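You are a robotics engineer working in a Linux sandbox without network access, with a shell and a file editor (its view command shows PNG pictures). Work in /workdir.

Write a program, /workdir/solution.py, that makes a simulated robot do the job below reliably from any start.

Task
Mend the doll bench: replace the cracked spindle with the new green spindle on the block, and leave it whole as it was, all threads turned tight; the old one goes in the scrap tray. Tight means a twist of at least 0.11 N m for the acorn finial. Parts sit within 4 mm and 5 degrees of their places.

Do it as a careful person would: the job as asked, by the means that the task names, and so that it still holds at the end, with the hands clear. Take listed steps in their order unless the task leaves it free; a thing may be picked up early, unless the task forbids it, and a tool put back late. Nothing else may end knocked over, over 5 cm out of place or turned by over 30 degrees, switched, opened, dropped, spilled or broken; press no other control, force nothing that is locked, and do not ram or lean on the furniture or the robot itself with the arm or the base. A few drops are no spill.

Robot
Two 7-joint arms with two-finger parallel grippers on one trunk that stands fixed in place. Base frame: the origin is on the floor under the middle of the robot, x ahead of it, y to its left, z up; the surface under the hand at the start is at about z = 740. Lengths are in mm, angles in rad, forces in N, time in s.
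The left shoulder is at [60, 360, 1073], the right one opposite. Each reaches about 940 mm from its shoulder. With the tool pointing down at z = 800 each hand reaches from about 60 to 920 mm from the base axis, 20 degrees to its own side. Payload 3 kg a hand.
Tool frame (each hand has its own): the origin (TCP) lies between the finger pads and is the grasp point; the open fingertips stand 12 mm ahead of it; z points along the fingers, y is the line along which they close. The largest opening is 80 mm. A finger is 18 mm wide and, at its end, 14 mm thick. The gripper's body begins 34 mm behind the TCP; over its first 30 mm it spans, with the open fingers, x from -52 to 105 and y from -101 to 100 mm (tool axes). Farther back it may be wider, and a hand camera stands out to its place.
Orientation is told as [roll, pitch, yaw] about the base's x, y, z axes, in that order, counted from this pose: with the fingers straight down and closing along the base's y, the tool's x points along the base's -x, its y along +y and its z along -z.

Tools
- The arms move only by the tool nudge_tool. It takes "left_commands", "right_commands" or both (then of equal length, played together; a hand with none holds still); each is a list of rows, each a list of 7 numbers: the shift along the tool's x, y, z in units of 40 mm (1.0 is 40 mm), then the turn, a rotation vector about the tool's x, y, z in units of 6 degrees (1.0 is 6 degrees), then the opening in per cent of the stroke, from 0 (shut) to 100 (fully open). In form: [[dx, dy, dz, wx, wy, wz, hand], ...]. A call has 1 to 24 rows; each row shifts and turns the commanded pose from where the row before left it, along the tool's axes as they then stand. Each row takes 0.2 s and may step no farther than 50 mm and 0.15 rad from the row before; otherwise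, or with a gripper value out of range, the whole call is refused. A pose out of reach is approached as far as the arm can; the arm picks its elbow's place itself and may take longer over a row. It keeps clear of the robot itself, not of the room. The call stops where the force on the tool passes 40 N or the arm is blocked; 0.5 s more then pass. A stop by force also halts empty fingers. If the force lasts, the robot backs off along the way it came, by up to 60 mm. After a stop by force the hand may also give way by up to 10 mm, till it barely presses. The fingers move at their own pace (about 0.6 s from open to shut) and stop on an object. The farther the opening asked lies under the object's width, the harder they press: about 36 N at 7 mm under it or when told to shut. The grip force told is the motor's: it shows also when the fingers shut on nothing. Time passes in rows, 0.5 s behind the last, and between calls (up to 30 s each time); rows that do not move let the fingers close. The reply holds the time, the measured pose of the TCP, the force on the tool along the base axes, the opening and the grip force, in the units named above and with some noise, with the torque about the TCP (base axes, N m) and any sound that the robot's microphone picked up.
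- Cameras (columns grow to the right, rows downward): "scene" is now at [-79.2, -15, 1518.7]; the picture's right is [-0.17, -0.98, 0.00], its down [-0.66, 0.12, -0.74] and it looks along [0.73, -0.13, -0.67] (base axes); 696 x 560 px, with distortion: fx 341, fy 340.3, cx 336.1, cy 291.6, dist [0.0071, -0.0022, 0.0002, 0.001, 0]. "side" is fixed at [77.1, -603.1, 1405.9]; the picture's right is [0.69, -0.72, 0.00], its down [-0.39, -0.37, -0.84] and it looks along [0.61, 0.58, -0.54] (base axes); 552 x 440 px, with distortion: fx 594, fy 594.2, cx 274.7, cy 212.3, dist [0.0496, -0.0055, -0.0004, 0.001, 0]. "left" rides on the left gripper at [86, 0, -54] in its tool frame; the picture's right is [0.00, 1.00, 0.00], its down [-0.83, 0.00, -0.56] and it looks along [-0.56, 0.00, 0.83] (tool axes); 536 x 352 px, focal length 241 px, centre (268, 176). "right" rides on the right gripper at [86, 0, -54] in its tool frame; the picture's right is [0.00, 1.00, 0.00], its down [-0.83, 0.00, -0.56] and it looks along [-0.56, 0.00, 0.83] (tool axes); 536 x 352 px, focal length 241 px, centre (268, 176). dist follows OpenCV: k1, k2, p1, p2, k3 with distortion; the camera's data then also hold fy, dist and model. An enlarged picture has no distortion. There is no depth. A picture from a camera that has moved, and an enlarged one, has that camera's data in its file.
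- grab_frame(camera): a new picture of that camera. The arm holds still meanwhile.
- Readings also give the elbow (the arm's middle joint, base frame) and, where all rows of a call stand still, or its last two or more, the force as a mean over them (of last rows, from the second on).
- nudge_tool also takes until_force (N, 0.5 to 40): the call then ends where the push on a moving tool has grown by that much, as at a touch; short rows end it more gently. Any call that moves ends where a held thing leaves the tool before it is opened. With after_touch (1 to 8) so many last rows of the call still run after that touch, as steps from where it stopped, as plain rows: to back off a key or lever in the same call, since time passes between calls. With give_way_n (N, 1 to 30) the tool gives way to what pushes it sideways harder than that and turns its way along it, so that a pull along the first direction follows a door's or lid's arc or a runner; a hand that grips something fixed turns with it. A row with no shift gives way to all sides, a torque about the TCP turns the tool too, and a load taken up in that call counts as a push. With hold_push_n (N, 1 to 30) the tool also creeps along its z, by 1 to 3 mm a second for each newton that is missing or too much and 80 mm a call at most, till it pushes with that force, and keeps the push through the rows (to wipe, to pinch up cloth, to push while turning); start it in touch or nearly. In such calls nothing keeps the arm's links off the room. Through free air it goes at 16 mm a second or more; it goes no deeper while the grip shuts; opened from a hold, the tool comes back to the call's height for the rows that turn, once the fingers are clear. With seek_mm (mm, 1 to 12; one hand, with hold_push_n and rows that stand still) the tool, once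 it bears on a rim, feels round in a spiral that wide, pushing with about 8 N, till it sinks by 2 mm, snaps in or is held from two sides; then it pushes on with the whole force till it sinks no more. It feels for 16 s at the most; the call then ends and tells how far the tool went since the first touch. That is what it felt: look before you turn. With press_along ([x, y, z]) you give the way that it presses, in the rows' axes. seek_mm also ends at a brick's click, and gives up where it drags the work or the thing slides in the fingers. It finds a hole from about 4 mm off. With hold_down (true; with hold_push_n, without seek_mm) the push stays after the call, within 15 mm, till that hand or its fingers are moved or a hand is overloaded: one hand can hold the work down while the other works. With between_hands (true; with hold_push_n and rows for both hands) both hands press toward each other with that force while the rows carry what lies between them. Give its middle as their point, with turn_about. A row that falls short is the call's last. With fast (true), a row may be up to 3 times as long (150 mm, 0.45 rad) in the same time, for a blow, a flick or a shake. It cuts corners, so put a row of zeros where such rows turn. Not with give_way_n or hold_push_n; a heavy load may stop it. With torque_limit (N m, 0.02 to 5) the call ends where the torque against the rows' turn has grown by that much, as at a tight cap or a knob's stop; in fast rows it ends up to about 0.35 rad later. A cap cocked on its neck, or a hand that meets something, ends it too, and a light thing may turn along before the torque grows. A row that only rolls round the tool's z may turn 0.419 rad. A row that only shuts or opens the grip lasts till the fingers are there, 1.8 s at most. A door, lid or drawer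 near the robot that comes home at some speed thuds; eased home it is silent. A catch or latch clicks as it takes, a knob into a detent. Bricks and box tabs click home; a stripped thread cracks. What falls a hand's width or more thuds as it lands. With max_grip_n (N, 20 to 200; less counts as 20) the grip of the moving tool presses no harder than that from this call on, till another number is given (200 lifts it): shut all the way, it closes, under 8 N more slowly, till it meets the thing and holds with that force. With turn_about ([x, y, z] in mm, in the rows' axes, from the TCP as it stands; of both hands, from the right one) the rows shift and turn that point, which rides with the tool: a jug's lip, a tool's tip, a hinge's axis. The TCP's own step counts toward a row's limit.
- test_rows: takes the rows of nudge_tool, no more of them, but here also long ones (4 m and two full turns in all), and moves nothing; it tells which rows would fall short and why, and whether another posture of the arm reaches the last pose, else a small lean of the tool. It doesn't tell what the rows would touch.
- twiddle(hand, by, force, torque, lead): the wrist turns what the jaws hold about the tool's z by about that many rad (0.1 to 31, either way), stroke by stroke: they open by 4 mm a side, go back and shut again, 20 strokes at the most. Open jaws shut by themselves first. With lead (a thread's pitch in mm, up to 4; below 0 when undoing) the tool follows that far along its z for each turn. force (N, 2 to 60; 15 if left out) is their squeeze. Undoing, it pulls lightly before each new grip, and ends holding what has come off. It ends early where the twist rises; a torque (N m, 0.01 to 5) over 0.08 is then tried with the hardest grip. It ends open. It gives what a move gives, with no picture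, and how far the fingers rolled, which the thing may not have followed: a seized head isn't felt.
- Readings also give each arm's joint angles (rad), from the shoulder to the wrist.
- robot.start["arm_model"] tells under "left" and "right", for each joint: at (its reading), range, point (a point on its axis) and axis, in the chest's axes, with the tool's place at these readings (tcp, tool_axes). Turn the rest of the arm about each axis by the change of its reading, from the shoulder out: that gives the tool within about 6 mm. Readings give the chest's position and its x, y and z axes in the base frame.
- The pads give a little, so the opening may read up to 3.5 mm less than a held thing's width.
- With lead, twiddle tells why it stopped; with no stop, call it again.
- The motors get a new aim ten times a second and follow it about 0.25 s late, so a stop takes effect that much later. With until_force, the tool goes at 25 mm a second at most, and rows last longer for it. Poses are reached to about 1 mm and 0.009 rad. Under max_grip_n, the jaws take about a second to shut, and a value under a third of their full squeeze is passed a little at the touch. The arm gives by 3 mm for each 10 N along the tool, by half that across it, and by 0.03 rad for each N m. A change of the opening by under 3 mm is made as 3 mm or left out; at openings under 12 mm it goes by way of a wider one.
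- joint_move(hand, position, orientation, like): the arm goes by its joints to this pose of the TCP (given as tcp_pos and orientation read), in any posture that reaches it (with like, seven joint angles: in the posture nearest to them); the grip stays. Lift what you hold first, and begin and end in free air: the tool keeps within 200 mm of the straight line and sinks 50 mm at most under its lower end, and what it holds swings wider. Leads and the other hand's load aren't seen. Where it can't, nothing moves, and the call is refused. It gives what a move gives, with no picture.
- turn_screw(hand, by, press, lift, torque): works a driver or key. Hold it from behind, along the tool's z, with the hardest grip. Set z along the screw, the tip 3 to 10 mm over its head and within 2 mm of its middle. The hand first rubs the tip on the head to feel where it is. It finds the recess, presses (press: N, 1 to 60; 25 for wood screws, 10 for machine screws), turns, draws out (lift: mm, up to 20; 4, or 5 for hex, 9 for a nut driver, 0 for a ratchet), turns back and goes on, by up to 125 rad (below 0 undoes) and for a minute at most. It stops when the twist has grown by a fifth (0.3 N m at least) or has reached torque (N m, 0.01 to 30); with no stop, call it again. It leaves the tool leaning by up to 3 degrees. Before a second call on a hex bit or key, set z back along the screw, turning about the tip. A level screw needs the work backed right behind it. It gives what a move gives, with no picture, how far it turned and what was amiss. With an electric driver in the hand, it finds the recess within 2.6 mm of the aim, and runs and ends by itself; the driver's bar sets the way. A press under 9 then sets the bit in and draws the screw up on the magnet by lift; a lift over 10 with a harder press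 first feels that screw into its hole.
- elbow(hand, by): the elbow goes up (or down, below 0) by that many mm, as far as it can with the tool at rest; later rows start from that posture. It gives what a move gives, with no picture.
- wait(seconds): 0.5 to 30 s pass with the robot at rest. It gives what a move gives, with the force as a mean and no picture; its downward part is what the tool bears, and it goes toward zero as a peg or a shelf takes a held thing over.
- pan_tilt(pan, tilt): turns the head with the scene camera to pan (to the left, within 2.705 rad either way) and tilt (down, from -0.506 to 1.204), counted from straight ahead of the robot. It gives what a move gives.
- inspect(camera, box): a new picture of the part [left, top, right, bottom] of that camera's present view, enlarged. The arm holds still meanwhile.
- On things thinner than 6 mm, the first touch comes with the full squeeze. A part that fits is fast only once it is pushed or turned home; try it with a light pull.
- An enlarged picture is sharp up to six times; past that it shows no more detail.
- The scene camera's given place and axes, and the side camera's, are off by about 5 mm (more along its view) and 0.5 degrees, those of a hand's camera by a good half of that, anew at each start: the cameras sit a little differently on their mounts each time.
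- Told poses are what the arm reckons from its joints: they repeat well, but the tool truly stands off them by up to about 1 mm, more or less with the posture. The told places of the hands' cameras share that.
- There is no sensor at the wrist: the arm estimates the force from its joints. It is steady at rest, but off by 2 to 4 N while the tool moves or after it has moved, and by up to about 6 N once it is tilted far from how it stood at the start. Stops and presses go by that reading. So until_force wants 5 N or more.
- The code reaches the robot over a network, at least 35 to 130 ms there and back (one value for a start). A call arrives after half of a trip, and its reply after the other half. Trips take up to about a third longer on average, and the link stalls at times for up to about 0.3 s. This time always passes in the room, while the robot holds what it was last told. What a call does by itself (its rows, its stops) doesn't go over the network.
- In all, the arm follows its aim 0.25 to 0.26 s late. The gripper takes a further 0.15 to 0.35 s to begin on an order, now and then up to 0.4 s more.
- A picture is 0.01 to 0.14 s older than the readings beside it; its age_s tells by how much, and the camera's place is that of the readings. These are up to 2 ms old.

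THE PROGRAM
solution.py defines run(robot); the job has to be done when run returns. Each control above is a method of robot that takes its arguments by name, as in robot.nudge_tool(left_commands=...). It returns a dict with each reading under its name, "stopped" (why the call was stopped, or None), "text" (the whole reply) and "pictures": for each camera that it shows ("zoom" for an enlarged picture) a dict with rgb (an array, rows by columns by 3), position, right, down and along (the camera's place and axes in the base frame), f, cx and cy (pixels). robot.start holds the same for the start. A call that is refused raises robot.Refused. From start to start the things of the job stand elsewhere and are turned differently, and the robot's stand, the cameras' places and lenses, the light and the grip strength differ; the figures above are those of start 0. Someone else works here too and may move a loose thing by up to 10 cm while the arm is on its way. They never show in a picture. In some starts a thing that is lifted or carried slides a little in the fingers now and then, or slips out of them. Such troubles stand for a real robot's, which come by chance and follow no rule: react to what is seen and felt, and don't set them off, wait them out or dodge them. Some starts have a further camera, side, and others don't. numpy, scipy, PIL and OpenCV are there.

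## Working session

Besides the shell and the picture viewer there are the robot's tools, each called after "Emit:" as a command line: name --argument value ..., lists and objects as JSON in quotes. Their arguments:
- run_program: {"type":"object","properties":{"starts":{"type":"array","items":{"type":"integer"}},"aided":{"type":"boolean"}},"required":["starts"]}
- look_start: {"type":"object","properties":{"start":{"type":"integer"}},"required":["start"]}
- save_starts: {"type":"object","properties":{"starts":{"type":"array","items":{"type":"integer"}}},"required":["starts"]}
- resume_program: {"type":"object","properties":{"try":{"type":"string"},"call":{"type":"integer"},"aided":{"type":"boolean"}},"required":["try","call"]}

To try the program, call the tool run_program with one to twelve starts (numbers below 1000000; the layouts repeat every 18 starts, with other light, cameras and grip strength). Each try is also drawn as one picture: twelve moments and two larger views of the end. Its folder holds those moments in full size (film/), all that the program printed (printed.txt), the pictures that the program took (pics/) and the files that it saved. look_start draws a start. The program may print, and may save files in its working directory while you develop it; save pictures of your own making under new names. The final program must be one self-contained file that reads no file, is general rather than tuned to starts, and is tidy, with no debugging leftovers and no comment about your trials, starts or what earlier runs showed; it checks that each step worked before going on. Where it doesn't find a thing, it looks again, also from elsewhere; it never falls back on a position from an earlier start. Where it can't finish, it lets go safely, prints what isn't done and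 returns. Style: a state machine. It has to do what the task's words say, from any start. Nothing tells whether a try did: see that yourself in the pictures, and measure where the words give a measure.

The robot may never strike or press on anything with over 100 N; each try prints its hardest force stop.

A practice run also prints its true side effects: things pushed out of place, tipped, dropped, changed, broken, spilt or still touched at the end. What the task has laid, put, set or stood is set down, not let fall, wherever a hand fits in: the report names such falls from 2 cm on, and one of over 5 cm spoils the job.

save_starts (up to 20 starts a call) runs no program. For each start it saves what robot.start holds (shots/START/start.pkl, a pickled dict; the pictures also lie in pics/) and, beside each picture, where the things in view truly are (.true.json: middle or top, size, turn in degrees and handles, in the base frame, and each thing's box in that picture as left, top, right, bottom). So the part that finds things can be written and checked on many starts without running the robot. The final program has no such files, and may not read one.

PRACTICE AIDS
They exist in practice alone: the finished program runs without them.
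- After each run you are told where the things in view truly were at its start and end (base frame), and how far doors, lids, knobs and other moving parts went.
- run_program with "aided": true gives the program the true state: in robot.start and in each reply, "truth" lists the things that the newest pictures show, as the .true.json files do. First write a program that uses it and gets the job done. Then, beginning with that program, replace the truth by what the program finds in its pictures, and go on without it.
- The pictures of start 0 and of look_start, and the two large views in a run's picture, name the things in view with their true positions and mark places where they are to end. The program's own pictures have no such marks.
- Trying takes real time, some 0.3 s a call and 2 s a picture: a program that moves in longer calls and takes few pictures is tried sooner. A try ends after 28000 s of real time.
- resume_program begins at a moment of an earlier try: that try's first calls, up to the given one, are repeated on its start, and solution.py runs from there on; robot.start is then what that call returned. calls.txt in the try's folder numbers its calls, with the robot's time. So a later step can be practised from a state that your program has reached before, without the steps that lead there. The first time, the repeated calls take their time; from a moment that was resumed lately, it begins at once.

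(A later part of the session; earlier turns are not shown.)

```bash
cd /workdir; cat dev/src/p6_scene.py; cat dev/src/p1_shapes.py
```

```text
# ----------------------------------------------------------------------------- the scene

FOUND = 0.5             # the share of an outline that has to be seen to believe a fit
ALL_SPOTS = np.array(list(itertools.product(range(330, 1050, 6), range(-750, 750, 6), [TABLE_Z])))
BENCH_MIDDLE = np.array([0.0, -32.5, 0.0])


def spots_near(where, radius):
    return ALL_SPOTS[np.linalg.norm((ALL_SPOTS - where[:3, 3])[:, :2], axis=1) < radius]


class Scene(Room):
    """The things of the job, found in pictures and followed from there on."""

    def __init__(self, hands, head_camera):
        self.head_camera = head_camera
        self.bench = Thing("bench", FRAME)
        self.tray = Thing("tray", TRAY)
        self.stand = Thing("block", STAND)
        self.new, *self.spindles = (
            Part("spindle", SPINDLE, [LYING], (x, 0, SPINDLE_Z), SPINDLE_GRIP_Z, 10.8, 22)
            for x in (0, *SPINDLE_XS))
        self.new.name = "new spindle"
        self.rail = Part("rail", RAIL, [ON_EDGE], (0, 0, RAIL_Z), 14, 21.0, 48)
        self.crest = Part("crest board", CREST, [ON_FACE], (0, 0, CREST_Z), 20, 17.0, 36)
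        self.finials = [Part("finial", ACORN, [ON_BELLY, ON_TIP], (x, 0, ACORN_Z), 16, 23.0, 20)
                        for x in POST_XS]
        self.cracked = None
        for part in (*self.spindles, self.rail, self.crest, *self.finials):
            part.put_on(self.bench, part.seat)
        self.new.put_on(self.stand, IN_STAND)
        super().__init__(hands, [*self.bench.members(), self.tray, self.stand, self.new])

    def loose_parts(self):
        return [thing for thing in self.standing() if isinstance(thing, Part) and not thing.base]

    def top_part(self):
        """The uppermost board on the bench, or else a sound spindle near its middle."""
        spindles = sorted(self.spindles, key=lambda spindle: abs(spindle.seat[0, 3]))
        return next(part for part in (self.crest, self.rail, *spindles)
                    if part.base is self.bench and part is not self.cracked)

    def look(self, hand=None, at=None):
        """A view from a hand's camera or the head's, enlarged if there are points to look at."""
        camera = hand.camera if hand else self.head_camera
        call = (hand or self.hands[0]).call
        if at is None:
            picture = call("grab_frame", camera=camera.name)["pictures"][camera.name]
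        else:
            box = camera.box(at, hand.pose)
            picture = call("inspect", camera=camera.name, box=box)["pictures"]["zoom"]
        return self.view_of(camera, picture, hand)

    def view_of(self, camera, picture, hand):
        fingers = placed(finger_solids(hand.width), hand.pose) if hand else []
        balls = [ball for other in self.hands if other is not hand
                 for ball in zip(*other.balls_now())]
        return View(camera, picture, fingers, balls)

    def look_at_back(self, hand):
        corners = itertools.product((-125, 125), (-15, 15), (55, 265))
        return self.look(hand, apply(self.bench.pose, list(corners)))

    def background(self, thing, skip=()):
        """The solids of all that isn't this thing or on it, held parts too."""
        held = [solid for hand in self.hands if hand.load not in (None, thing)
                for solid in placed(hand.load.shape, hand.pose @ hand.grip)]
        around = [self.tray] * (thing is self.cracked)
        return self.solids([*thing.members(), *around, *skip]) + held

    def track(self, thing, views, reach=20, calibrate=()):
        """Fits a thing near where it was; tells whether it is there."""
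        foot, rest = footing(thing.pose), rest_of(thing.pose)
        play = ROUND_ON_TABLE if thing.round and stands(rest) else ON_TABLE
        errors = [camera.error for camera in calibrate]
        result = fit(placed(thing.whole(), rest), foot, views, play, self.background(thing),
                     reach, calibrate)
        needed = FOUND if gap(foot, result.pose)[0] > 4 else 0.6 * FOUND
        if result.support < needed or result.count < 15:
            for camera, error in zip(calibrate, errors):
                camera.error = error
            return False
        thing.settle(footing(result.pose) @ rest)
        return True

    def search(self, thing, views, radius=np.inf):
        """Looks for a thing all over the table, or this far round where it was."""
        where = pose(UP * TABLE_Z) if thing.pose is None else thing.pose
        fits = find(placed(thing.whole(), rest_of(where)), views, spots_near(where, radius),
                    self.background(thing))
        best = max(fits, key=lambda result: result.support, default=Fit(None, 0, 0))
        if best.support > 0.4:
            thing.settle(best.pose @ rest_of(where))
        return best.support > 0.4

    def search_bench(self, views):
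        """Finds the bench, and by it how the cameras sit; tells whether it is beyond doubt.

        Its back looks the same from both sides, so each guess is tried both ways round.
        """
        shape, trials = self.bench.whole(), []
        cameras = list(dict.fromkeys(view.camera for view in views))
        for guess, yaw in itertools.product(candidates(shape, views, ALL_SPOTS, []), (0, np.pi)):
            for camera in cameras:
                camera.error = np.zeros(6)
            result = fit(shape, guess @ turn("z", yaw), views, ON_TABLE, reach=8)
            result = fit(shape, result.pose, views, ON_TABLE, reach=5, calibrate=cameras)
            trials.append((result, [camera.error for camera in cameras]))
        if not trials:
            return False
        best, errors = max(trials, key=lambda trial: trial[0].support * (trial[0].count > 100))
        for camera, error in zip(cameras, errors):
            camera.error = error
        rival = max(result.support * (result.pose[:3, 0] @ best.pose[:3, 0] < 0)
                    for result, _ in trials)
        sure = best.support > max(FOUND, rival + 0.05)
        if sure:
            self.bench.settle(footing(best.pose))
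        return sure

    def likeness(self, part, where, support, views, others):
        """How well a part at this pose fills its patch of colour and its outline, from 0 to 1.

        A finial that shows the hole in its foot can't be standing.
        """
        solids = placed(part.shape, where)
        if part in self.finials and stands(where):
            if any(view.darkest(solids, others) > 1.1 for view in views):
                return 0.0
        both, either = np.sum([view.overlap(solids, others) for view in views], 0)
        return 0.7 * both / (either + 1) + 0.3 * support

    def search_fallen(self, part, views, radius, least=FOUND):
        """Looks for a part that may stand or lie on the table or the block."""
        spots = spots_near(part.pose, radius)
        spots = spots[self.map.inland(spots) > 0]
        floors = STAND_Z * (self.stand.distance(spots) < 1)
        best, most = None, least
        for floor, rest in itertools.product(np.unique(floors), part.fallen_rests()):
            shape = placed(part.shape, raised(rest, floor))
            others = self.background(part, [self.stand] if floor else [])
            for result in find(shape, views, spots[floors == floor], others):
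                where = result.pose @ raised(rest, floor)
                score = self.likeness(part, where, result.support, views, others)
                if score > most + 0.01:
                    best, most = where, score
        if best is not None:
            part.settle(best)
        return best is not None

    def search_seat(self, part, views):
        """Looks for a part on the seat, where green on green shows only by its shading."""
        bench, others = self.bench.pose, self.background(part)
        others = [solid for solid in others if solid.corners[:, 2].max() > TABLE_Z + SEAT_Z + 1]
        tops = [(view.draw(placed([SEAT_TOP], bench))[0] > 0) & ~view.taken_by(others)
                for view in views]
        shifts = np.mgrid[-100:101:2.5, -34:34:1.5, 0:1].reshape(3, -1).T @ bench[:3, :3].T
        best, most = None, FOUND
        yaws = np.arange(0, 360, 360 if part.shape is ACORN else 3) * DEG
        for rest, yaw in itertools.product(part.fallen_rests()[part.shape is SPINDLE:], yaws):
            where = bench @ pose((0, -45, SEAT_Z)) @ turn("z", yaw) @ rest
            scores = np.mean([view.relief(placed(part.shape, where), shifts, top)
                              for view, top in zip(views, tops)], 0)
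            if scores.max() > most:
                best, most = pose(shifts[scores.argmax()]) @ where, scores.max()
        if best is not None:
            part.settle(best)
        return best is not None

    def locate(self, thing, views, radius):
        """Finds a thing, with what it stands on, up to this far from where it was."""
        carrier = self.stand if thing.base is self.stand else thing
        before = carrier.pose
        if self.search(carrier, views, radius) and self.track(thing, views):
            return True
        carrier.settle(before)
        return False

    def track_propped(self, board, view, least):
        """Fits a board that has come to rest with an end on something; tells whether it has."""
        foot, rest = footing(board.pose), rest_of(board.pose)
        result = fit(placed(board.shape, rest), foot, [view], PROPPED, self.background(board), 30)
        lowest = apply(result.pose @ rest, board.skin)[:, 2].min()
        found = result.support > least and gap(foot, result.pose)[0] < 35 and lowest > TABLE_Z - 4
        if found:
            board.settle(result.pose @ rest)
        return found

    def check_rest(self, part, view):
        """Follows a loose part in a near view, which tells best how it stands or lies.

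        Each change of mind about that takes a clearer case than the one before.
        """
        there, others = self.track(part, [view]), self.background(part)
        support = fit(part.shape, part.pose, [view], np.zeros(6), others, 3).support
        if not part.round and support < 0.75:
            there |= self.track_propped(part, view, max(support + 0.15, 0.6))
        if there and part not in self.finials:
            return
        before = part.pose
        least = max(self.likeness(part, before, support, [view], others), 0.7)
        least += 0.02 + 0.03 * part.misjudged
        if least < 0.97 and self.search_fallen(part, [view], 40, least):
            if not there or part.pose[:3, 2] @ before[:3, 2] < 0.95:
                part.misjudged += 1
                raise Setback(f"the {part.name} rests otherwise than it seemed")
            part.settle(before)
        if not there:
            raise Astray(part)

    def refind(self, thing, hand):
        """Sees from this hand where a thing is now; tells how far it has moved."""
        before = thing.pose
        view = self.look(hand)
        if hand.load:
            self.check_grip(hand, view)
        if thing in self.loose_parts() and thing is not self.cracked:
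            self.check_rest(thing, view)
        elif not (self.track(thing, [view]) or self.locate(thing, [view], 130)):
            raise Setback(f"the {thing.name} isn't where it was")
        shift, angle = gap(before, thing.pose)
        return shift + 100 * angle

    def check_grip(self, hand, view):
        """Tells whether the view shows the held part; follows it if it has slid in the fingers."""
        part = hand.load
        if hand.has_lost_load():
            raise Setback(f"the {part.name} is no longer held")
        own = view.camera is hand.camera
        play = (0 if own else 3, 0.7 * own, 3, 0, 0.1 * (part not in self.finials), 0)
        result = fit(placed(part.shape, hand.grip), hand.pose, [view], play, self.background(part))
        slide = np.linalg.inv(hand.pose) @ result.pose
        foot = apply(hand.grip, part.skin[part.skin[:, 2] < 5])
        shift = np.linalg.norm(apply(slide, foot) - foot, axis=1).max()
        if result.support > FOUND and result.count >= 20 and shift > (4.0 if own else 0.4):
            hand.grip = slide @ hand.grip
        return result.support > FOUND

    def on_bench(self, part, view):
        """The pose, in the bench's frame, in which the view shows a part on or over its seat."""
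        perches = [(0, 0), (6, 0)] + [(12, pitch) for pitch in (-0.1, 0, 0.1)] * (not part.round)
        best, others = Fit(None, 0.6, 0), self.background(part)
        for lift, pitch in perches:
            start = self.bench.pose @ raised(part.seat, lift) @ turn("y", pitch)
            result = fit(part.shape, start, [view], (1, 0.3, 8, 0, 0.1, 0), others, 20)
            if result.count >= 40 and result.support > best.support + 0.03:
                best = result
        if best.pose is None:
            return None
        rest = np.linalg.inv(self.bench.pose) @ best.pose
        return at_height(rest, max(rest[2, 3], part.seat[2, 3]))

    def crack_marks(self, view):
        """For each spindle, the share of its near side that isn't green."""
        marks = []
        for spindle in self.spindles:
            facing = heading(view.pose[:3, 3] - spindle.pose[:3, 3])
            points = [spindle.pose[:3, 3] + 5.5 * level(facing + a) + UP * z
                      for a in np.linspace(-0.7, 0.7, 9) for z in np.linspace(46, 78, 33)]
            marks.append(np.mean(1 - view.lookup(view.match[GREEN], view.project(points), 1)))
        return np.array(marks)
"""Mend the doll bench: swap its cracked spindle for the new one and build it up again.

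One hand, the worker, handles all parts. The other, the holder, presses the seat onto the
table wherever the worker pulls or twists. Things are found by fitting their outlines to
pictures, and moves are checked against a model of the arms and of what is on the table.
Lengths are in mm, angles in rad, forces in N; a pose is a 4 x 4 matrix in the base frame.
"""
import enum
import itertools
from collections import Counter, namedtuple

import cv2
import numpy as np
from scipy import ndimage
from scipy.spatial.transform import Rotation

TABLE_Z = 740.0
UP = np.array([0.0, 0.0, 1.0])
DEG = np.pi / 180


# ------------------------------------------------------------------------------ geometry

def pose(place=(0, 0, 0), axes=None):
    result = np.eye(4)
    result[:3, 3] = place
    if axes is not None:
        result[:3, :3] = axes
    return result


def turn(axis, angle):
    return pose(axes=Rotation.from_euler(axis, angle).as_matrix())


def nudged(twist):
    """The pose that shifts by twist[:3] and turns by the rotation vector twist[3:]."""
    return pose(twist[:3], Rotation.from_rotvec(twist[3:]).as_matrix())


def apply(where, points):
    return np.asarray(points, float) @ where[:3, :3].T + where[:3, 3]


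def heading(vector):
    return float(np.arctan2(vector[1], vector[0]))


def level(angle):
    return np.array([np.cos(angle), np.sin(angle), 0.0])


def wrapped(angle):
    return (angle + np.pi) % (2 * np.pi) - np.pi


def gap(a, b):
    """How far apart two poses are, and the angle between them."""
    between = np.linalg.inv(a) @ b
    return np.linalg.norm(between[:3, 3]), Rotation.from_matrix(between[:3, :3]).magnitude()


def raised(where, height):
    return pose(UP * height) @ where


def at_height(where, z):
    return raised(where, z - where[2, 3])


def footing(where):
    """The level pose on the table under this one."""
    return pose((*where[:2, 3], TABLE_Z)) @ turn("z", heading(where[:3, 1]) - np.pi / 2)


def rest_of(where):
    """The pose as seen from its footing."""
    return np.linalg.inv(footing(where)) @ where


def stands(where):
    return where[2, 2] > 0.9


# -------------------------------------------------------------------------------- shapes
# A shape is a list of convex solids. Its origin is the middle of its foot, z points up and
# x runs along it. The bench's origin is under the middle of its back; its seat is at -y.

GREEN, YELLOW, GREY, PALE, PLAIN, HIDDEN = range(1, 7)
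Solid = namedtuple("Solid", "corners colour")


def block(xs, ys, zs, colour):
    return Solid(np.array(list(itertools.product(xs, ys, zs)), float), colour)


def lathe(profile, colour, x=0.0, y=0.0):
    """A turned piece from its (height, radius) pairs."""
    ring = np.array([level(a) for a in np.arange(16) * np.pi / 8]) * 1.01
    return Solid(np.vstack([ring * radius + (x, y, z) for z, radius in profile]), colour)


def placed(shape, where):
    return [Solid(apply(where, solid.corners), solid.colour) for solid in shape]


SEAT_Z = 75.0
POST_XS = (-88.0, 88.0)
SPINDLE_XS = (-51.0, -17.0, 17.0, 51.0)
SPINDLE_Z, RAIL_Z, CREST_Z, ACORN_Z = 63.0, 161.0, 173.0, 191.0
TENON_TOP, STUD_TOP = 189.0, 201.0      # of the posts
SPINDLE_LENGTH = 108.0
SPINDLE_GRIP_Z = 76.0                   # the palm is just clear of the spindle's tip
THREAD_TURNS = 6.0
THREAD_PITCH = 1.0

SEAT_TOP = block((-102, 102), (-77, 12), (SEAT_Z, SEAT_Z), GREEN)
FRAME = [block((-105, 105), (-80, 15), (57, SEAT_Z), GREEN)]
for post_x in POST_XS:
    FRAME += [lathe([(SEAT_Z, 6.8), (96, 8), (101.5, 6.3)], GREEN, post_x),
              lathe([(101.5, 6.3), (108.5, 8), (RAIL_Z - 0.1, 7.1)], GREEN, post_x),
              lathe([(RAIL_Z, 4), (CREST_Z - 0.1, 4)], PLAIN, post_x),
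              lathe([(CREST_Z, 4), (TENON_TOP, 4)], PLAIN, post_x),
              lathe([(TENON_TOP, 3), (200, 3), (STUD_TOP, 2)], PLAIN, post_x)]
    FRAME += [lathe([(0, 9), (57, 11)], HIDDEN, post_x, y) for y in (0, -66)]

SPINDLE = [lathe([(0, 4.2), (11.9, 4.4)], PLAIN),
           lathe([(12, 6.2), (29, 6.7), (36, 5.4)], GREEN),
           lathe([(36, 5.4), (40.5, 6.4), (45, 5.4)], GREEN),
           lathe([(45, 5.4), (63, 5.8), (97, 4.6)], GREEN),
           lathe([(97, 3.2), (103, 3.2), (SPINDLE_LENGTH, 0.8)], PLAIN)]
RAIL = [block((-103, 103), (-11, 11), (0, 12), GREEN)]
CREST = [block((-103, 103), (-9, 9), (0, 18), YELLOW),
         Solid(np.array([(66 * np.cos(a), y, 18 + 22 * np.sin(a))
                         for a in np.linspace(0, np.pi, 17) for y in (-7.2, 7.2)]), YELLOW)]
ACORN = [lathe([(0, 8.3), (4, 11.3), (14.5, 12), (21.5, 9.5), (27, 4.3), (30.6, 2)], GREEN)]
TRAY = [Solid(np.array([(x * (72 + 8 * np.cos(a)), y * (47 + 8 * np.sin(a)), z)
                        for x, y, z in itertools.product((-1, 1), (-1, 1), (0, 32))
                        for a in (0, np.pi / 4, np.pi / 2)]), GREY)]
TRAY_SIZE = np.array([80, 55])      # half its length and width
TRAY_FLOOR = 4.0
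STAND_Z = 24.0
STAND = [block((-27, 83), (-30, 30), (0, STAND_Z), PALE)]   # its origin is under the new spindle
IN_STAND = pose((0, 0, 12))

UPRIGHT = np.eye(4)     # the ways a part rests; the foot of one that lies points along x
LYING = pose((SPINDLE_LENGTH / 2, 0, 7.6)) @ turn("y", -91.8 * DEG)
ON_BELLY = pose((14.8, 0, 11)) @ turn("y", -85 * DEG)
ON_TIP = pose((14.4, 0, 16.2)) @ turn("y", -110 * DEG)
ON_FACE = pose((0, 20, 9)) @ turn("x", 90 * DEG)
ON_EDGE = pose((0, 6, 11)) @ turn("x", 90 * DEG)


def bounds(shape):
    """The low and high corners of a box round each solid."""
    return np.array([[solid.corners.min(0), solid.corners.max(0)] for solid in shape])


def skin(shape):
    """Points spread along the edges of those boxes."""
    points = []
    for low, high in bounds(shape):
        counts = np.ceil((high - low) / 15).astype(int) + 1
        cells = np.indices(counts).reshape(3, -1).T
        on_edge = ((cells == 0) | (cells == counts - 1)).sum(1) >= 2
        points.append(low + (high - low) * cells[on_edge] / (counts - 1))
    points = np.vstack(points)
    return points[np.unique(np.rint(points / 9), axis=0, return_index=True)[1]]


def finger_solids(width):
    """The two fingers at this opening, in the tool frame and a little too large."""
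    sections = [(13, 10, -0.5, 15.5), (-7, 10.5, -0.5, 17), (-40, 13, 5, 32)]
    return [Solid(np.array([(sx * x, side * (width / 2 + y), z) for z, x, *ys in pair
                            for y in ys for sx in (-1, 1)], float), HIDDEN)
            for side in (-1, 1) for pair in (sections[:2], sections[1:])]
```

```bash
cd /workdir; cat dev/src/p5_room.py; cat dev/src/p7_plans.py
```

```text
# -------------------------------------------------------------- the things and their room

HOVER = 62.0            # the height over a grasp at which a hand stops to look
RIGHTING = 28 * DEG     # a finial that leans less than this drops onto its foot


def lean_of(grasp):
    """How far a part in this grasp leans on the table when the hand tilts all it can there."""
    tilt, extra = tilt_of(grasp), 19 * DEG * (grasp[2, 3] > 60)
    return tilt - np.clip(tilt, -29 * DEG - extra, 46 * DEG + extra)


def sideways(grip):
    """Tells whether the jaws hold a part by its foot and its top."""
    return abs(grip[1, 2]) > 0.7


def awkwardness(grasp):
    return abs(grasp[0, 3]) / 5 + 12 * abs(tilt_of(grasp)) + 90 * abs(lean_of(grasp))


class Thing:
    """Something on the table: its shape, its last known pose and the parts that it carries."""

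    def __init__(self, name, shape):
        self.name, self.shape, self.pose = name, shape, None
        self.boxes, self.skin = bounds(shape), skin(shape)
        self.round = bool(np.ptp(self.boxes[..., 0]) < 50)
        self.riders = []
        self.base = None            # the thing that it rides on,
        self.rest = None            # and its pose in that thing's frame

    def members(self):
        return [self] + self.riders

    def solids(self):
        return placed(self.shape, self.pose)

    def whole(self):
        """Its shape with those of its riders."""
        return sum((placed(part.shape, part.rest) for part in self.riders), self.shape)

    def settle(self, where):
        self.pose = where
        for part in self.riders:
            part.pose = where @ part.rest

    def distance(self, points):
        local = apply(np.linalg.inv(self.pose), points)
        squares = np.full(local.shape[:-1], np.inf)
        for low, high in self.boxes:
            outside = np.maximum(np.maximum(low - local, local - high), 0)
            squares = np.minimum(squares, np.einsum("...i,...i", outside, outside))
        return np.sqrt(squares)


class Part(Thing):
    """A piece of the bench, with its seat there and the way it is gripped."""

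    def __init__(self, name, shape, lyings, seat, grip_z, width, clear):
        super().__init__(name, shape)
        self.lyings = lyings        # how it may rest when it has fallen over
        self.seat = pose(seat)      # its pose in the bench's frame
        self.grip_z = grip_z        # of the grasp point above its foot
        self.width = width          # what the jaws read on it
        self.clear = clear          # the lift that frees it from the bench
        self.misjudged = 0          # how often its rest was, since it was last touched

    def put_on(self, base, rest=None):
        if self.base:
            self.base.riders.remove(self)
        self.base, self.rest = base, rest
        if base:
            base.riders.append(self)
            self.pose = None if base.pose is None else base.pose @ rest

    def grasps(self):
        """Tool poses on the upright part, in its own frame."""
        yaws = np.arange(0, 360, 10 if self.round else 180) * DEG
        return [tool_pose(UP * self.grip_z, yaw) for yaw in yaws]

    def underside(self, rest):
        """The pose, in its own frame, of what the part bears on when it rests about like this."""
        rests = [UPRIGHT, *self.lyings]
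        return np.linalg.inv(min(rests, key=lambda each: abs(each[2, 2] - rest[2, 2])))

    def awkward_grasps(self, rest):
        """Tilted and off-centre ones, to fetch the part out of a tight spot or to stand it up."""
        tilts = np.array([-28, -14, 0, 15, 30, 45] + [55] * (self.shape is ACORN)) * DEG
        heights = 1 + 12 * np.cos(tilts) + 9 * abs(np.sin(tilts))
        if stands(rest):
            xs = [0] if self.round else np.linspace(-94, 94, 9)
            heights += self.grip_z - 13
        else:
            xs = [4] if self.shape is ACORN else (-38, -20, 10, 40) if self.round else (-22, 22)
        yaws = np.arange(0, 360, 15 if self.round and stands(rest) else 180) * DEG
        return [self.underside(rest) @ tool_pose((x, 0, z), yaw, tilt)
                for x in xs for yaw in yaws for z, tilt in zip(heights, tilts)]

    def askew_grasps(self, rest):
        """Those for a part with no room to either side; shutting, the jaws turn it."""
        xs = [2] if self.shape is ACORN else (-15, 15)
        skews = [30, 45] + [58] * self.round + [74, 90] * (self.shape is ACORN)
        return [self.underside(rest) @ tool_pose((x, 0, 17), yaw * DEG, tilt * DEG)
                for x in xs for skew in skews for yaw in (skew, -skew, 180 + skew, 180 - skew)
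                for tilt in (-28, -14, 0, 15, 30, 45)]

    def opening(self, grasp):
        """The jaws' opening on the way to a grasp; it is wide where they close askew."""
        if abs(grasp[2, 1]) > 0.3 or not self.round and abs(grasp[0, 1]) > 0.3:
            return 46 if self.shape is ACORN else 80
        return max(self.width + 17, 30)

    def set_down(self, grip):
        """How the part will rest when set down from this grip, and the tool's pose for that.

        One that the hand can't bring upright is laid.
        """
        grasp = np.linalg.inv(grip)
        lean = np.pi / 2 if sideways(grip) else lean_of(grasp)
        if not lean:
            return UPRIGHT, grasp
        if self.shape is ACORN and abs(lean) < RIGHTING:
            return UPRIGHT, tool_pose(UP * 16, yaw_of(grasp), tilt_of(grasp) - lean)
        rest = min(self.lyings, key=lambda each: abs(lean_of(each @ grasp)))
        return rest, rest @ grasp

    def fallen_rests(self):
        yaws = np.arange(0, 360, 45 if self.shape is ACORN else 360) * DEG
        return [UPRIGHT] + [turn("z", yaw) @ rest for rest in self.lyings for yaw in yaws]


class Room:
    """Tells how much clearance poses of a hand leave, and finds ways between them."""

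    def __init__(self, hands, things):
        self.hands, self.things, self.map = hands, things, None

    def standing(self, skip=()):
        held = [hand.load for hand in self.hands]
        return [t for t in self.things if t.pose is not None and t not in held and t not in skip]

    def solids(self, skip=()):
        return [solid for thing in self.standing(skip) for solid in thing.solids()]

    def distance(self, points, skip=()):
        result = self.map.distance(points) if self.map else np.full(points.shape[:-1], 500.0)
        for thing in self.standing(skip):
            result = np.minimum(result, thing.distance(points))
        return result

    def clearance(self, hand, goals, opening=None, touch=(), skip=(), slack=0.12, alone=False,
                  laden=True):
        """For each goal the least gap to anything; far below 0 where it is out of easy reach.

        Fingers and load may meet the things in touch; those in skip count for nothing.
        """
        goals = np.array(goals)
        joints, slacks = hand.arm.solve(goals)
        middles, radii = hand.balls(joints, goals, opening)
        body, fingers = slice(0, -14), slice(-14, None)
        gaps = [self.distance(middles[:, body], skip) - radii[body],
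                middles[:, body, 2] - radii[body] - TABLE_Z + 5,
                self.distance(middles[:, fingers], [*skip, *touch]) - radii[fingers]]
        if hand.load and laden:
            points = apply(hand.grip, hand.load.skin) @ goals[:, :3, :3].transpose(0, 2, 1)
            points += goals[:, None, :3, 3]
            gaps.append(self.distance(points, [*skip, *touch]))
            middles = np.concatenate([middles, points[:, ::3]], 1)
            radii = np.concatenate([radii, np.zeros(points[:, ::3].shape[1])])
        for other in self.hands:
            if other is not hand and not alone:
                gaps += [np.linalg.norm(middles - middle, axis=2) - radii - radius
                         for middle, radius in zip(*other.balls_now())]
        return np.where(slacks > slack, np.hstack(gaps).min(1), 100 * slacks - 200)

    def access(self, hand, goals, **options):
        """The room that the hand has at each goal and on its way down to it."""
        return np.min([self.clearance(hand, raised(np.array(goals), height), **options)
                       for height in np.linspace(0, HOVER, 4)], axis=0)

    def by_room(self, hand, goals, costs=0, **options):
        """The indices of the goals with room, those with much of it and little turning first."""
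        room = self.access(hand, goals, **options)
        now = hand.arm.unwound_yaw(hand.aim)
        turning = np.array([abs(hand.arm.unwound_yaw(goal) - now) for goal in goals])
        order = np.argsort(1.5 * turning + costs - np.minimum(room, 25))
        return order[room[order] >= -2]

    def way(self, hand, goal, opening=None):
        """The corners of the shortest clear way: straight, level, or level with an upright hand."""
        start = hand.aim
        low, high = sorted((start[2, 3], goal[2, 3]))
        heights = [high, low] + [z for z in np.arange(low + 30, 1200, 40) if z < high]
        heights += list(np.arange(high + 30, 1200, 40))
        ways = [[start, goal]]
        for ends in ((start, goal), (hand.arm.upright(start), hand.arm.upright(goal))):
            ways += [[start, at_height(ends[0], z), at_height(ends[1], z), goal] for z in heights]
        best, most = None, -20
        for way in ways:
            path = sum((hand.arm.between(a, b, 15, 0.15) for a, b in zip(way, way[1:])), [start])
            room = self.clearance(hand, path, opening, slack=0.03)
            wanted = np.full(len(room), 22.0)
            for end, spot in ((0, start), (-1, goal)):
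                away = np.linalg.norm((np.array(path) - spot)[:, :2, 3], axis=1)
                wanted = np.minimum(wanted, room[end] - 3 + 0.5 * away)
            lack = (room - wanted).min()
            if lack > most and room.min() > min(2, room[0], room[-1]) - 3.5:
                best, most = way, lack
            if lack >= 0:
                break
        return best

    def travel(self, hand, goal, opening=None):
        way, path = self.way(hand, goal, opening), []
        if way is None:
            raise Setback(f"the {hand.name} hand has no clear way to {goal[:3, 3].round()}")
        for a, b in zip(way, way[1:]):
            if max(gap(a, b)) > 0.01 or b is goal:
                path += path[-1:] + hand.arm.between(a, b, 42, 0.14)
        joints = hand.arm.solve(np.array(path))[0]
        swings_elbow = np.ptp(joints[:, 4]) > 0.5 and joints[:, 5].min() < 0.9
        count = 4 if swings_elbow else len(path)
        hand.lift_elbow()
        for first in range(0, len(path), count):
            hand.go(path[first:first + count], opening)
            hand.lift_elbow()


# --------------------------------------------------------------------------------- plans

HOLD_TILT = -64 * DEG
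MEETING = (520, 0, 1050)        # where the hands pass a part from one to the other
HANGING = np.linalg.inv(tool_pose(UP * SPINDLE_GRIP_Z, 0))     # the grip on a pulled spindle
LYING_GRASPS = [np.linalg.inv(LYING) @ tool_pose((-28, 0, 13 + 0.1 * tilt), yaw, tilt * DEG)
                for yaw in (0, np.pi) for tilt in (0, 14, 26)]
Laying = namedtuple("Laying", "spindle arc")    # its pose when laid, and the tool's way there


def moved(points, poses):
    """The points as each of the poses places them."""
    return np.asarray(points, float) @ poses[:, :3, :3].transpose(0, 2, 1) + poses[:, None, :3, 3]


def short_of(values, wanted):
    return np.maximum(wanted - values, 0)


def hold_poses(bench, spot):
    """The holder's way onto this spot of the seat: back and high, back, over it, on it."""
    x, y = spot
    return [bench @ tool_pose((x, y, SEAT_Z + z), np.pi / 2, HOLD_TILT)
            for y, z in ((-140, 130), (-100, 30), (y, 30), (y, 15.5))]


def layings(middle, grip):
    """The ways to lay a spindle down from this grip, with its middle over that pose.

    One that hangs is stood on its foot and tipped over; it then turns about the fingertips.
    """
    spindle = middle @ LYING
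    if abs(grip[2, 2]) < 0.9:
        return [Laying(spindle, [spindle @ np.linalg.inv(grip)])]
    length = grip[2, 3] - 10.5
    leans = np.linspace(27, 77, 11) * DEG
    tips = [(SPINDLE_LENGTH / 2 - length * sin, 0, length * cos + 4 * sin)
            for sin, cos in zip(np.sin(leans), np.cos(leans))]
    return [Laying(spindle, [middle @ tool_pose(tip, yaw, tilt) @ pose(-10 * UP)
                             for tip, tilt in zip(tips, np.linspace(*tilts, 11) * DEG)])
            for yaw, *tilts in ((np.pi, 27, 27), (np.pi, 27, 14), (np.pi, 27, 0), (0, -27, 0))]


class Planner:
    """Chooses where the bench, the parts and the hands go."""

    def __init__(self, scene, worker, holder):
        self.scene, self.worker, self.holder = scene, worker, holder
        self.thread_spot = (-20 * holder.side, -46)     # leaves room round both finials

    @property
    def pull_spot(self):
        x = self.scene.cracked.seat[0, 3]
        return x - 17 * np.sign(x), -27

    def can_hold(self, spot):
        bench = self.scene.bench
        room = self.scene.clearance(self.holder, hold_poses(bench.pose, spot)[1:], 24,
                                    skip=bench.members(), slack=0.02, alone=True)
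        return room.min() > -12

    def on_holders_side(self, poses):
        return (np.linalg.inv(self.scene.bench.pose) @ poses)[..., 1, 3] < -60

    def lookout(self, side, distance, height):
        """A clear pose of the worker whose camera sees the bench from that side, or None."""
        bench = self.scene.bench.pose
        yaw = heading(bench[:3, 0]) + side + np.pi
        place = bench[:3, 3] - distance * level(yaw) + UP * height
        homeward = level(heading(self.worker.arm.shoulder - place))
        goals = [tool_pose(place + homeward * back, yaw) for back in range(0, 121, 20)]
        room = self.scene.clearance(self.worker, goals, 60, slack=0.25)
        return next((goal for goal, free in zip(goals, room) if free > 20), None)

    def watch_pose(self):
        """A pose of the holder whose camera faces the bench's back."""
        bench = self.scene.bench.pose
        goals = [bench @ turn("z", a * DEG) @ tool_pose((0, -215, 250), np.pi / 2, -42 * DEG)
                 for a in (0, 10, -10, 20, -20)]
        room = self.scene.clearance(self.holder, goals, 80, slack=0.25, alone=True)
        return goals[int(np.argmax(np.minimum(room, 25)))]

    def bench_way(self, goal):
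        """Poses of the bench on the clearest of a few ways to the goal, and the room it leaves."""
        scene, bench = self.scene, self.scene.bench
        start, end = (np.array([*apply(where, BENCH_MIDDLE), heading(where[:3, 0])])
                      for where in (bench.pose, goal))
        end[3] = start[3] + wrapped(end[3] - start[3])
        points = skin(bench.whole())
        best, most = None, -np.inf
        for shifted, turned in ((0.5, 0.5), (1, 0), (0, 1), (0.5, 0), (1, 0.5)):
            via = start + (end - start) * (shifted, shifted, 0, turned)
            way = [bench.pose]
            for a, b in ((start, via), (via, end)):
                count = int(max(np.linalg.norm(b[:3] - a[:3]) / 14, abs(b[3] - a[3]) / 0.08)) + 1
                way += [pose(row[:3]) @ turn("z", row[3]) @ pose(-BENCH_MIDDLE)
                        for row in np.linspace(a, b, count + 1)[1:]]
            swept = moved(points, np.array(way))
            room = np.minimum(scene.distance(swept, bench.members()).min(1),
                              scene.map.inland(swept[:, points[:, 2] < 5]).min(1))
            room = room.min() + max(0, 15 - room[0])
            if room > most + 3:
                best, most = way, room
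            if room > 25:
                break
        return best, most

    def bench_carrier(self, goal, opening):
        """A hand, and its grasp on the top part, that can bring the bench to the goal."""
        top = self.scene.top_part()
        way = raised(np.array(self.bench_way(goal)[0]) @ top.rest, HOVER)

        def ease(choice):
            hand, grasp = choice
            room = self.scene.access(hand, [top.pose @ grasp], opening=opening, skip=[top],
                                     alone=True)
            return min(room[0] + 15, 100 * hand.arm.solve(way @ grasp)[1].min(), 25)

        return max(itertools.product((self.worker, self.holder), top.grasps()), key=ease)

    def work_pose(self):
        """The nearest pose of the bench at which both hands work with ease."""
        scene, bench = self.scene, self.scene.bench
        now, members = bench.pose, bench.members()
        goals, costs = [], []
        for facing in (60, 70, 80, 90, 100):
            yaw = -self.holder.side * facing * DEG - np.pi / 2
            turned = pose(apply(now, BENCH_MIDDLE)) @ turn("z", yaw) @ pose(-BENCH_MIDDLE)
            for shift in itertools.product(range(-260, 261, 20), range(-260, 261, 20), [0]):
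                goals.append(pose(shift) @ turned)
                costs.append(np.linalg.norm(shift) + 40 * abs(wrapped(yaw - heading(now[:3, 0]))))
        goals, costs = np.array(goals), np.array(costs)

        def demand(values, least, wanted):
            nonlocal goals, costs
            costs = (costs + 200 * short_of(values, wanted) / (wanted - least))[values > least]
            goals = goals[values > least]
            if not len(goals):
                raise Setback("there is no place to work on the bench")

        posts = [(x, 0, 250) for x in POST_XS]
        reach = self.worker.arm.stretch(moved(posts, goals))
        demand(np.minimum(770 - reach.max(1), reach.min(1) - 380), 0, 35)
        demand(scene.map.inland(moved(bench.skin[bench.skin[:, 2] < 5], goals)).min(1), 25, 50)
        demand(scene.distance(moved(bench.skin, goals), members).min(1), 12, 45)
        demand(scene.map.distance(moved(posts, goals)).min(1), 110, 140)
        if scene.new.base is not bench:
            back = [(x, 0, 100) for x in (0, *POST_XS)]
            demand(scene.new.distance(moved(back, goals)).min(1), 70, 150)
        for part in scene.loose_parts():
            demand(part.distance(moved(bench.skin * (1, 1, 0), goals)).min(1), 40, 80)
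        for step in (hold_poses(np.eye(4), self.pull_spot)[3],
                     *hold_poses(np.eye(4), self.thread_spot)[1::2]):
            demand(self.holder.arm.solve(goals @ step)[1], 0.3, 0.55)
            demand(scene.clearance(self.holder, goals @ step, 24, skip=members, alone=True), 5, 15)
        order = np.argsort(costs)[:60]
        goals, costs = goals[order], costs[order]
        demand(np.array([self.bench_way(goal)[1] for goal in goals]), 8, 22)
        best, least = None, np.inf
        for i in np.argsort(costs)[:12]:
            if costs[i] < least:
                bench.settle(goals[i])
                room = self.scrap_room()
                bench.settle(now)
                if costs[i] + 15 * max(0, 15 - room) < least:
                    best, least = goals[i], costs[i] + 15 * max(0, 15 - room)
        return best

    def home_pose(self, first):
        """The nearest pose to its first one that the bench can be brought to."""
        shifts = sorted(itertools.product(range(-100, 101, 20), range(-100, 101, 20), [0]),
                        key=np.linalg.norm)
        goals = (pose(shift) @ first for shift in shifts)
        return next((goal for goal in goals if self.bench_way(goal)[1] > 4), self.scene.bench.pose)

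    def bare_poses(self, near, radius):
        """Level poses, turned all ways, on bare table within this distance of a point."""
        spots = self.scene.map.spots
        spots = spots[(np.rint(spots / 10) % 2 == 0).all(1)]
        spots = spots[np.linalg.norm(spots - near[:2], axis=1) < radius]
        turns = np.array([turn("z", a * DEG) for a in range(0, 360, 30)])
        places = np.array([pose((*spot, TABLE_Z)) for spot in spots]).reshape(-1, 1, 4, 4)
        return (places @ turns).reshape(-1, 4, 4)

    def parking_pose(self, hand):
        """Where to put down the held part, with room left for the boards that come off next."""
        scene = self.scene
        things = scene.things
        try:
            for board in (scene.rail, scene.crest):
                if board.base is scene.cracked.base is scene.bench:
                    grasp = max(board.grasps(), key=lambda g: hand.arm.solve(board.pose @ [g])[1])
                    kept_free = Thing(board.name, board.shape)
                    kept_free.pose = self.free_spot(hand, board, np.linalg.inv(grasp))
                    scene.things = scene.things + [kept_free]
            return self.free_spot(hand, hand.load, hand.grip)
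        except Setback:
            scene.things = things
            return self.free_spot(hand, hand.load, hand.grip)
        finally:
            scene.things = things

    def free_spot(self, hand, part, grip):
        """A level pose on bare table for a part in this grip: near by and out of the way."""
        scene, worker = self.scene, self.worker
        rest, tool = part.set_down(grip)
        next_grasp = min(part.awkward_grasps(rest),
                         key=lambda grasp: awkwardness(grasp) - 100 * grasp[:3, 1] @ tool[:3, 1])
        poses, body = self.bare_poses(worker.arm.shoulder, 770), apply(rest, part.skin)
        feet = moved(body[body[:, 2] < 5], poses)
        inland, apart = scene.map.inland(feet).min(1), scene.distance(feet, [part]).min(1)
        free = (inland > 25) & (apart > 14)
        poses, feet, inland, apart = poses[free], feet[free], inland[free], apart[free]
        goals, again = poses @ tool, poses @ rest @ next_grasp
        turning = abs(wrapped(np.arctan2(-goals[:, 0, 1], goals[:, 1, 1]) - yaw_of(hand.aim)))
        reach = worker.arm.stretch(poses[:, :3, 3])
        costs = (np.linalg.norm((goals - hand.aim)[:, :2, 3], axis=1) + 25 * turning
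                 + 3 * short_of(inland, 90) + 0.4 * short_of(apart, 48) ** 2
                 + 3 * short_of(scene.map.distance(feet + 150 * UP).max(1), 200)
                 + 2 * short_of(scene.bench.distance(poses[:, :3, 3] + 60 * UP), 200)
                 + 2 * short_of(700, reach) + 600 * self.on_holders_side(poses))
        options = dict(opening=part.opening(next_grasp), skip=[part], slack=0.25, laden=False)
        order, best, least = np.argsort(costs), None, np.inf
        for first in range(0, len(order), 400):
            batch = order[first:first + 400]
            if costs[batch[0]] > least:
                break
            room = np.minimum(scene.clearance(hand, goals[batch], **options),
                              scene.clearance(worker, again[batch], alone=True, **options))
            twist = sum(abs(each.arm.solve(there[batch])[0][:, 4])
                        for each, there in ((hand, goals), (worker, again)))
            totals = costs[batch] + 20 * short_of(room, 22) + 150 * twist
            totals[room <= 5] = np.inf
            if totals.min() < least:
                best, least = poses[batch[totals.argmin()]], totals.min()
        if best is None:
            raise Setback(f"there is no place to put down the {part.name}")
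        return best

    def laying_room(self, hand, layings, alone=False, touch=()):
        options = dict(touch=touch, skip=[self.scene.cracked], slack=0.2, alone=alone, laden=False)
        ends = [[laying.arc[end] for laying in layings] for end in (0, -1)]
        return np.minimum(*(self.scene.clearance(hand, goals, 24, **options) for goals in ends))

    def tray_laying(self, hand, grip, alone=False):
        """The best way to lay a spindle in the tray from this grip, and the room it leaves."""
        tray = self.scene.tray
        outline = [(54, 0, 0), (-54, 0, 0), *itertools.product((-42, -18), (-28, 28), [0])]
        options, margins = [], []
        for x, y, yaw in itertools.product((-14, 0, 14), (-14, 0, 14), range(0, 360, 20)):
            middle = pose((x, y, TRAY_FLOOR)) @ turn("z", yaw * DEG)
            margin = (TRAY_SIZE - 3 - abs(apply(middle, outline)[:, :2])).min()
            if margin > 8:
                options += layings(tray.pose @ middle, grip)
                margins += [margin] * (len(options) - len(margins))
        room = np.minimum(self.laying_room(hand, options, alone, [tray]), 18)
        best = int(np.argmax(room + 0.4 * np.minimum(margins, 20)))
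        return options[best], room[best]

    def scrap_grasps(self, hand):
        """This hand's grasps on a lying spindle that leave most room at the tray, and that room."""
        rooms = [self.tray_laying(hand, np.linalg.inv(grasp), True)[1] for grasp in LYING_GRASPS]
        most = max(rooms)
        return [grasp for grasp, room in zip(LYING_GRASPS, rooms) if room > most - 5], most

    def scrap_room(self):
        """The room that is left at the tray, less some if it takes the holder to get there."""
        room = self.tray_laying(self.worker, HANGING, alone=True)[1]
        return room if room > 11 else max(room, self.scrap_grasps(self.holder)[1] - 7)

    def handover_laying(self, giver, taker):
        """A way to lay the spindle on the table where the other hand can pick it up."""
        scene = self.scene
        middles = self.bare_poses(taker.arm.shoulder, 760)
        middles = middles[giver.arm.stretch(middles[:, :3, 3]) < 760]
        around = moved(list(itertools.product((-55, 0, 55), (-25, 25), [5])), middles)
        space = np.minimum(scene.map.inland(around) - 25, scene.distance(around)).min(1)
        order = np.argsort(-space)[:300]
        options = [laying for middle in middles[order] for laying in layings(middle, giver.grip)]
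        space = np.repeat(space[order], len(options) // len(order))
        picks = [scene.clearance(taker, [laying.spindle @ grasp for laying in options], 30,
                                 slack=0.25, alone=True) for grasp in self.scrap_grasps(taker)[0]]
        room = np.minimum(self.laying_room(giver, options), np.max(picks, axis=0))
        if room.max() < 3:
            raise Setback("there is no place to hand the spindle over")
        return options[int(np.argmax(np.minimum(room, 14) + 0.1 * np.minimum(space, 70)))]
```

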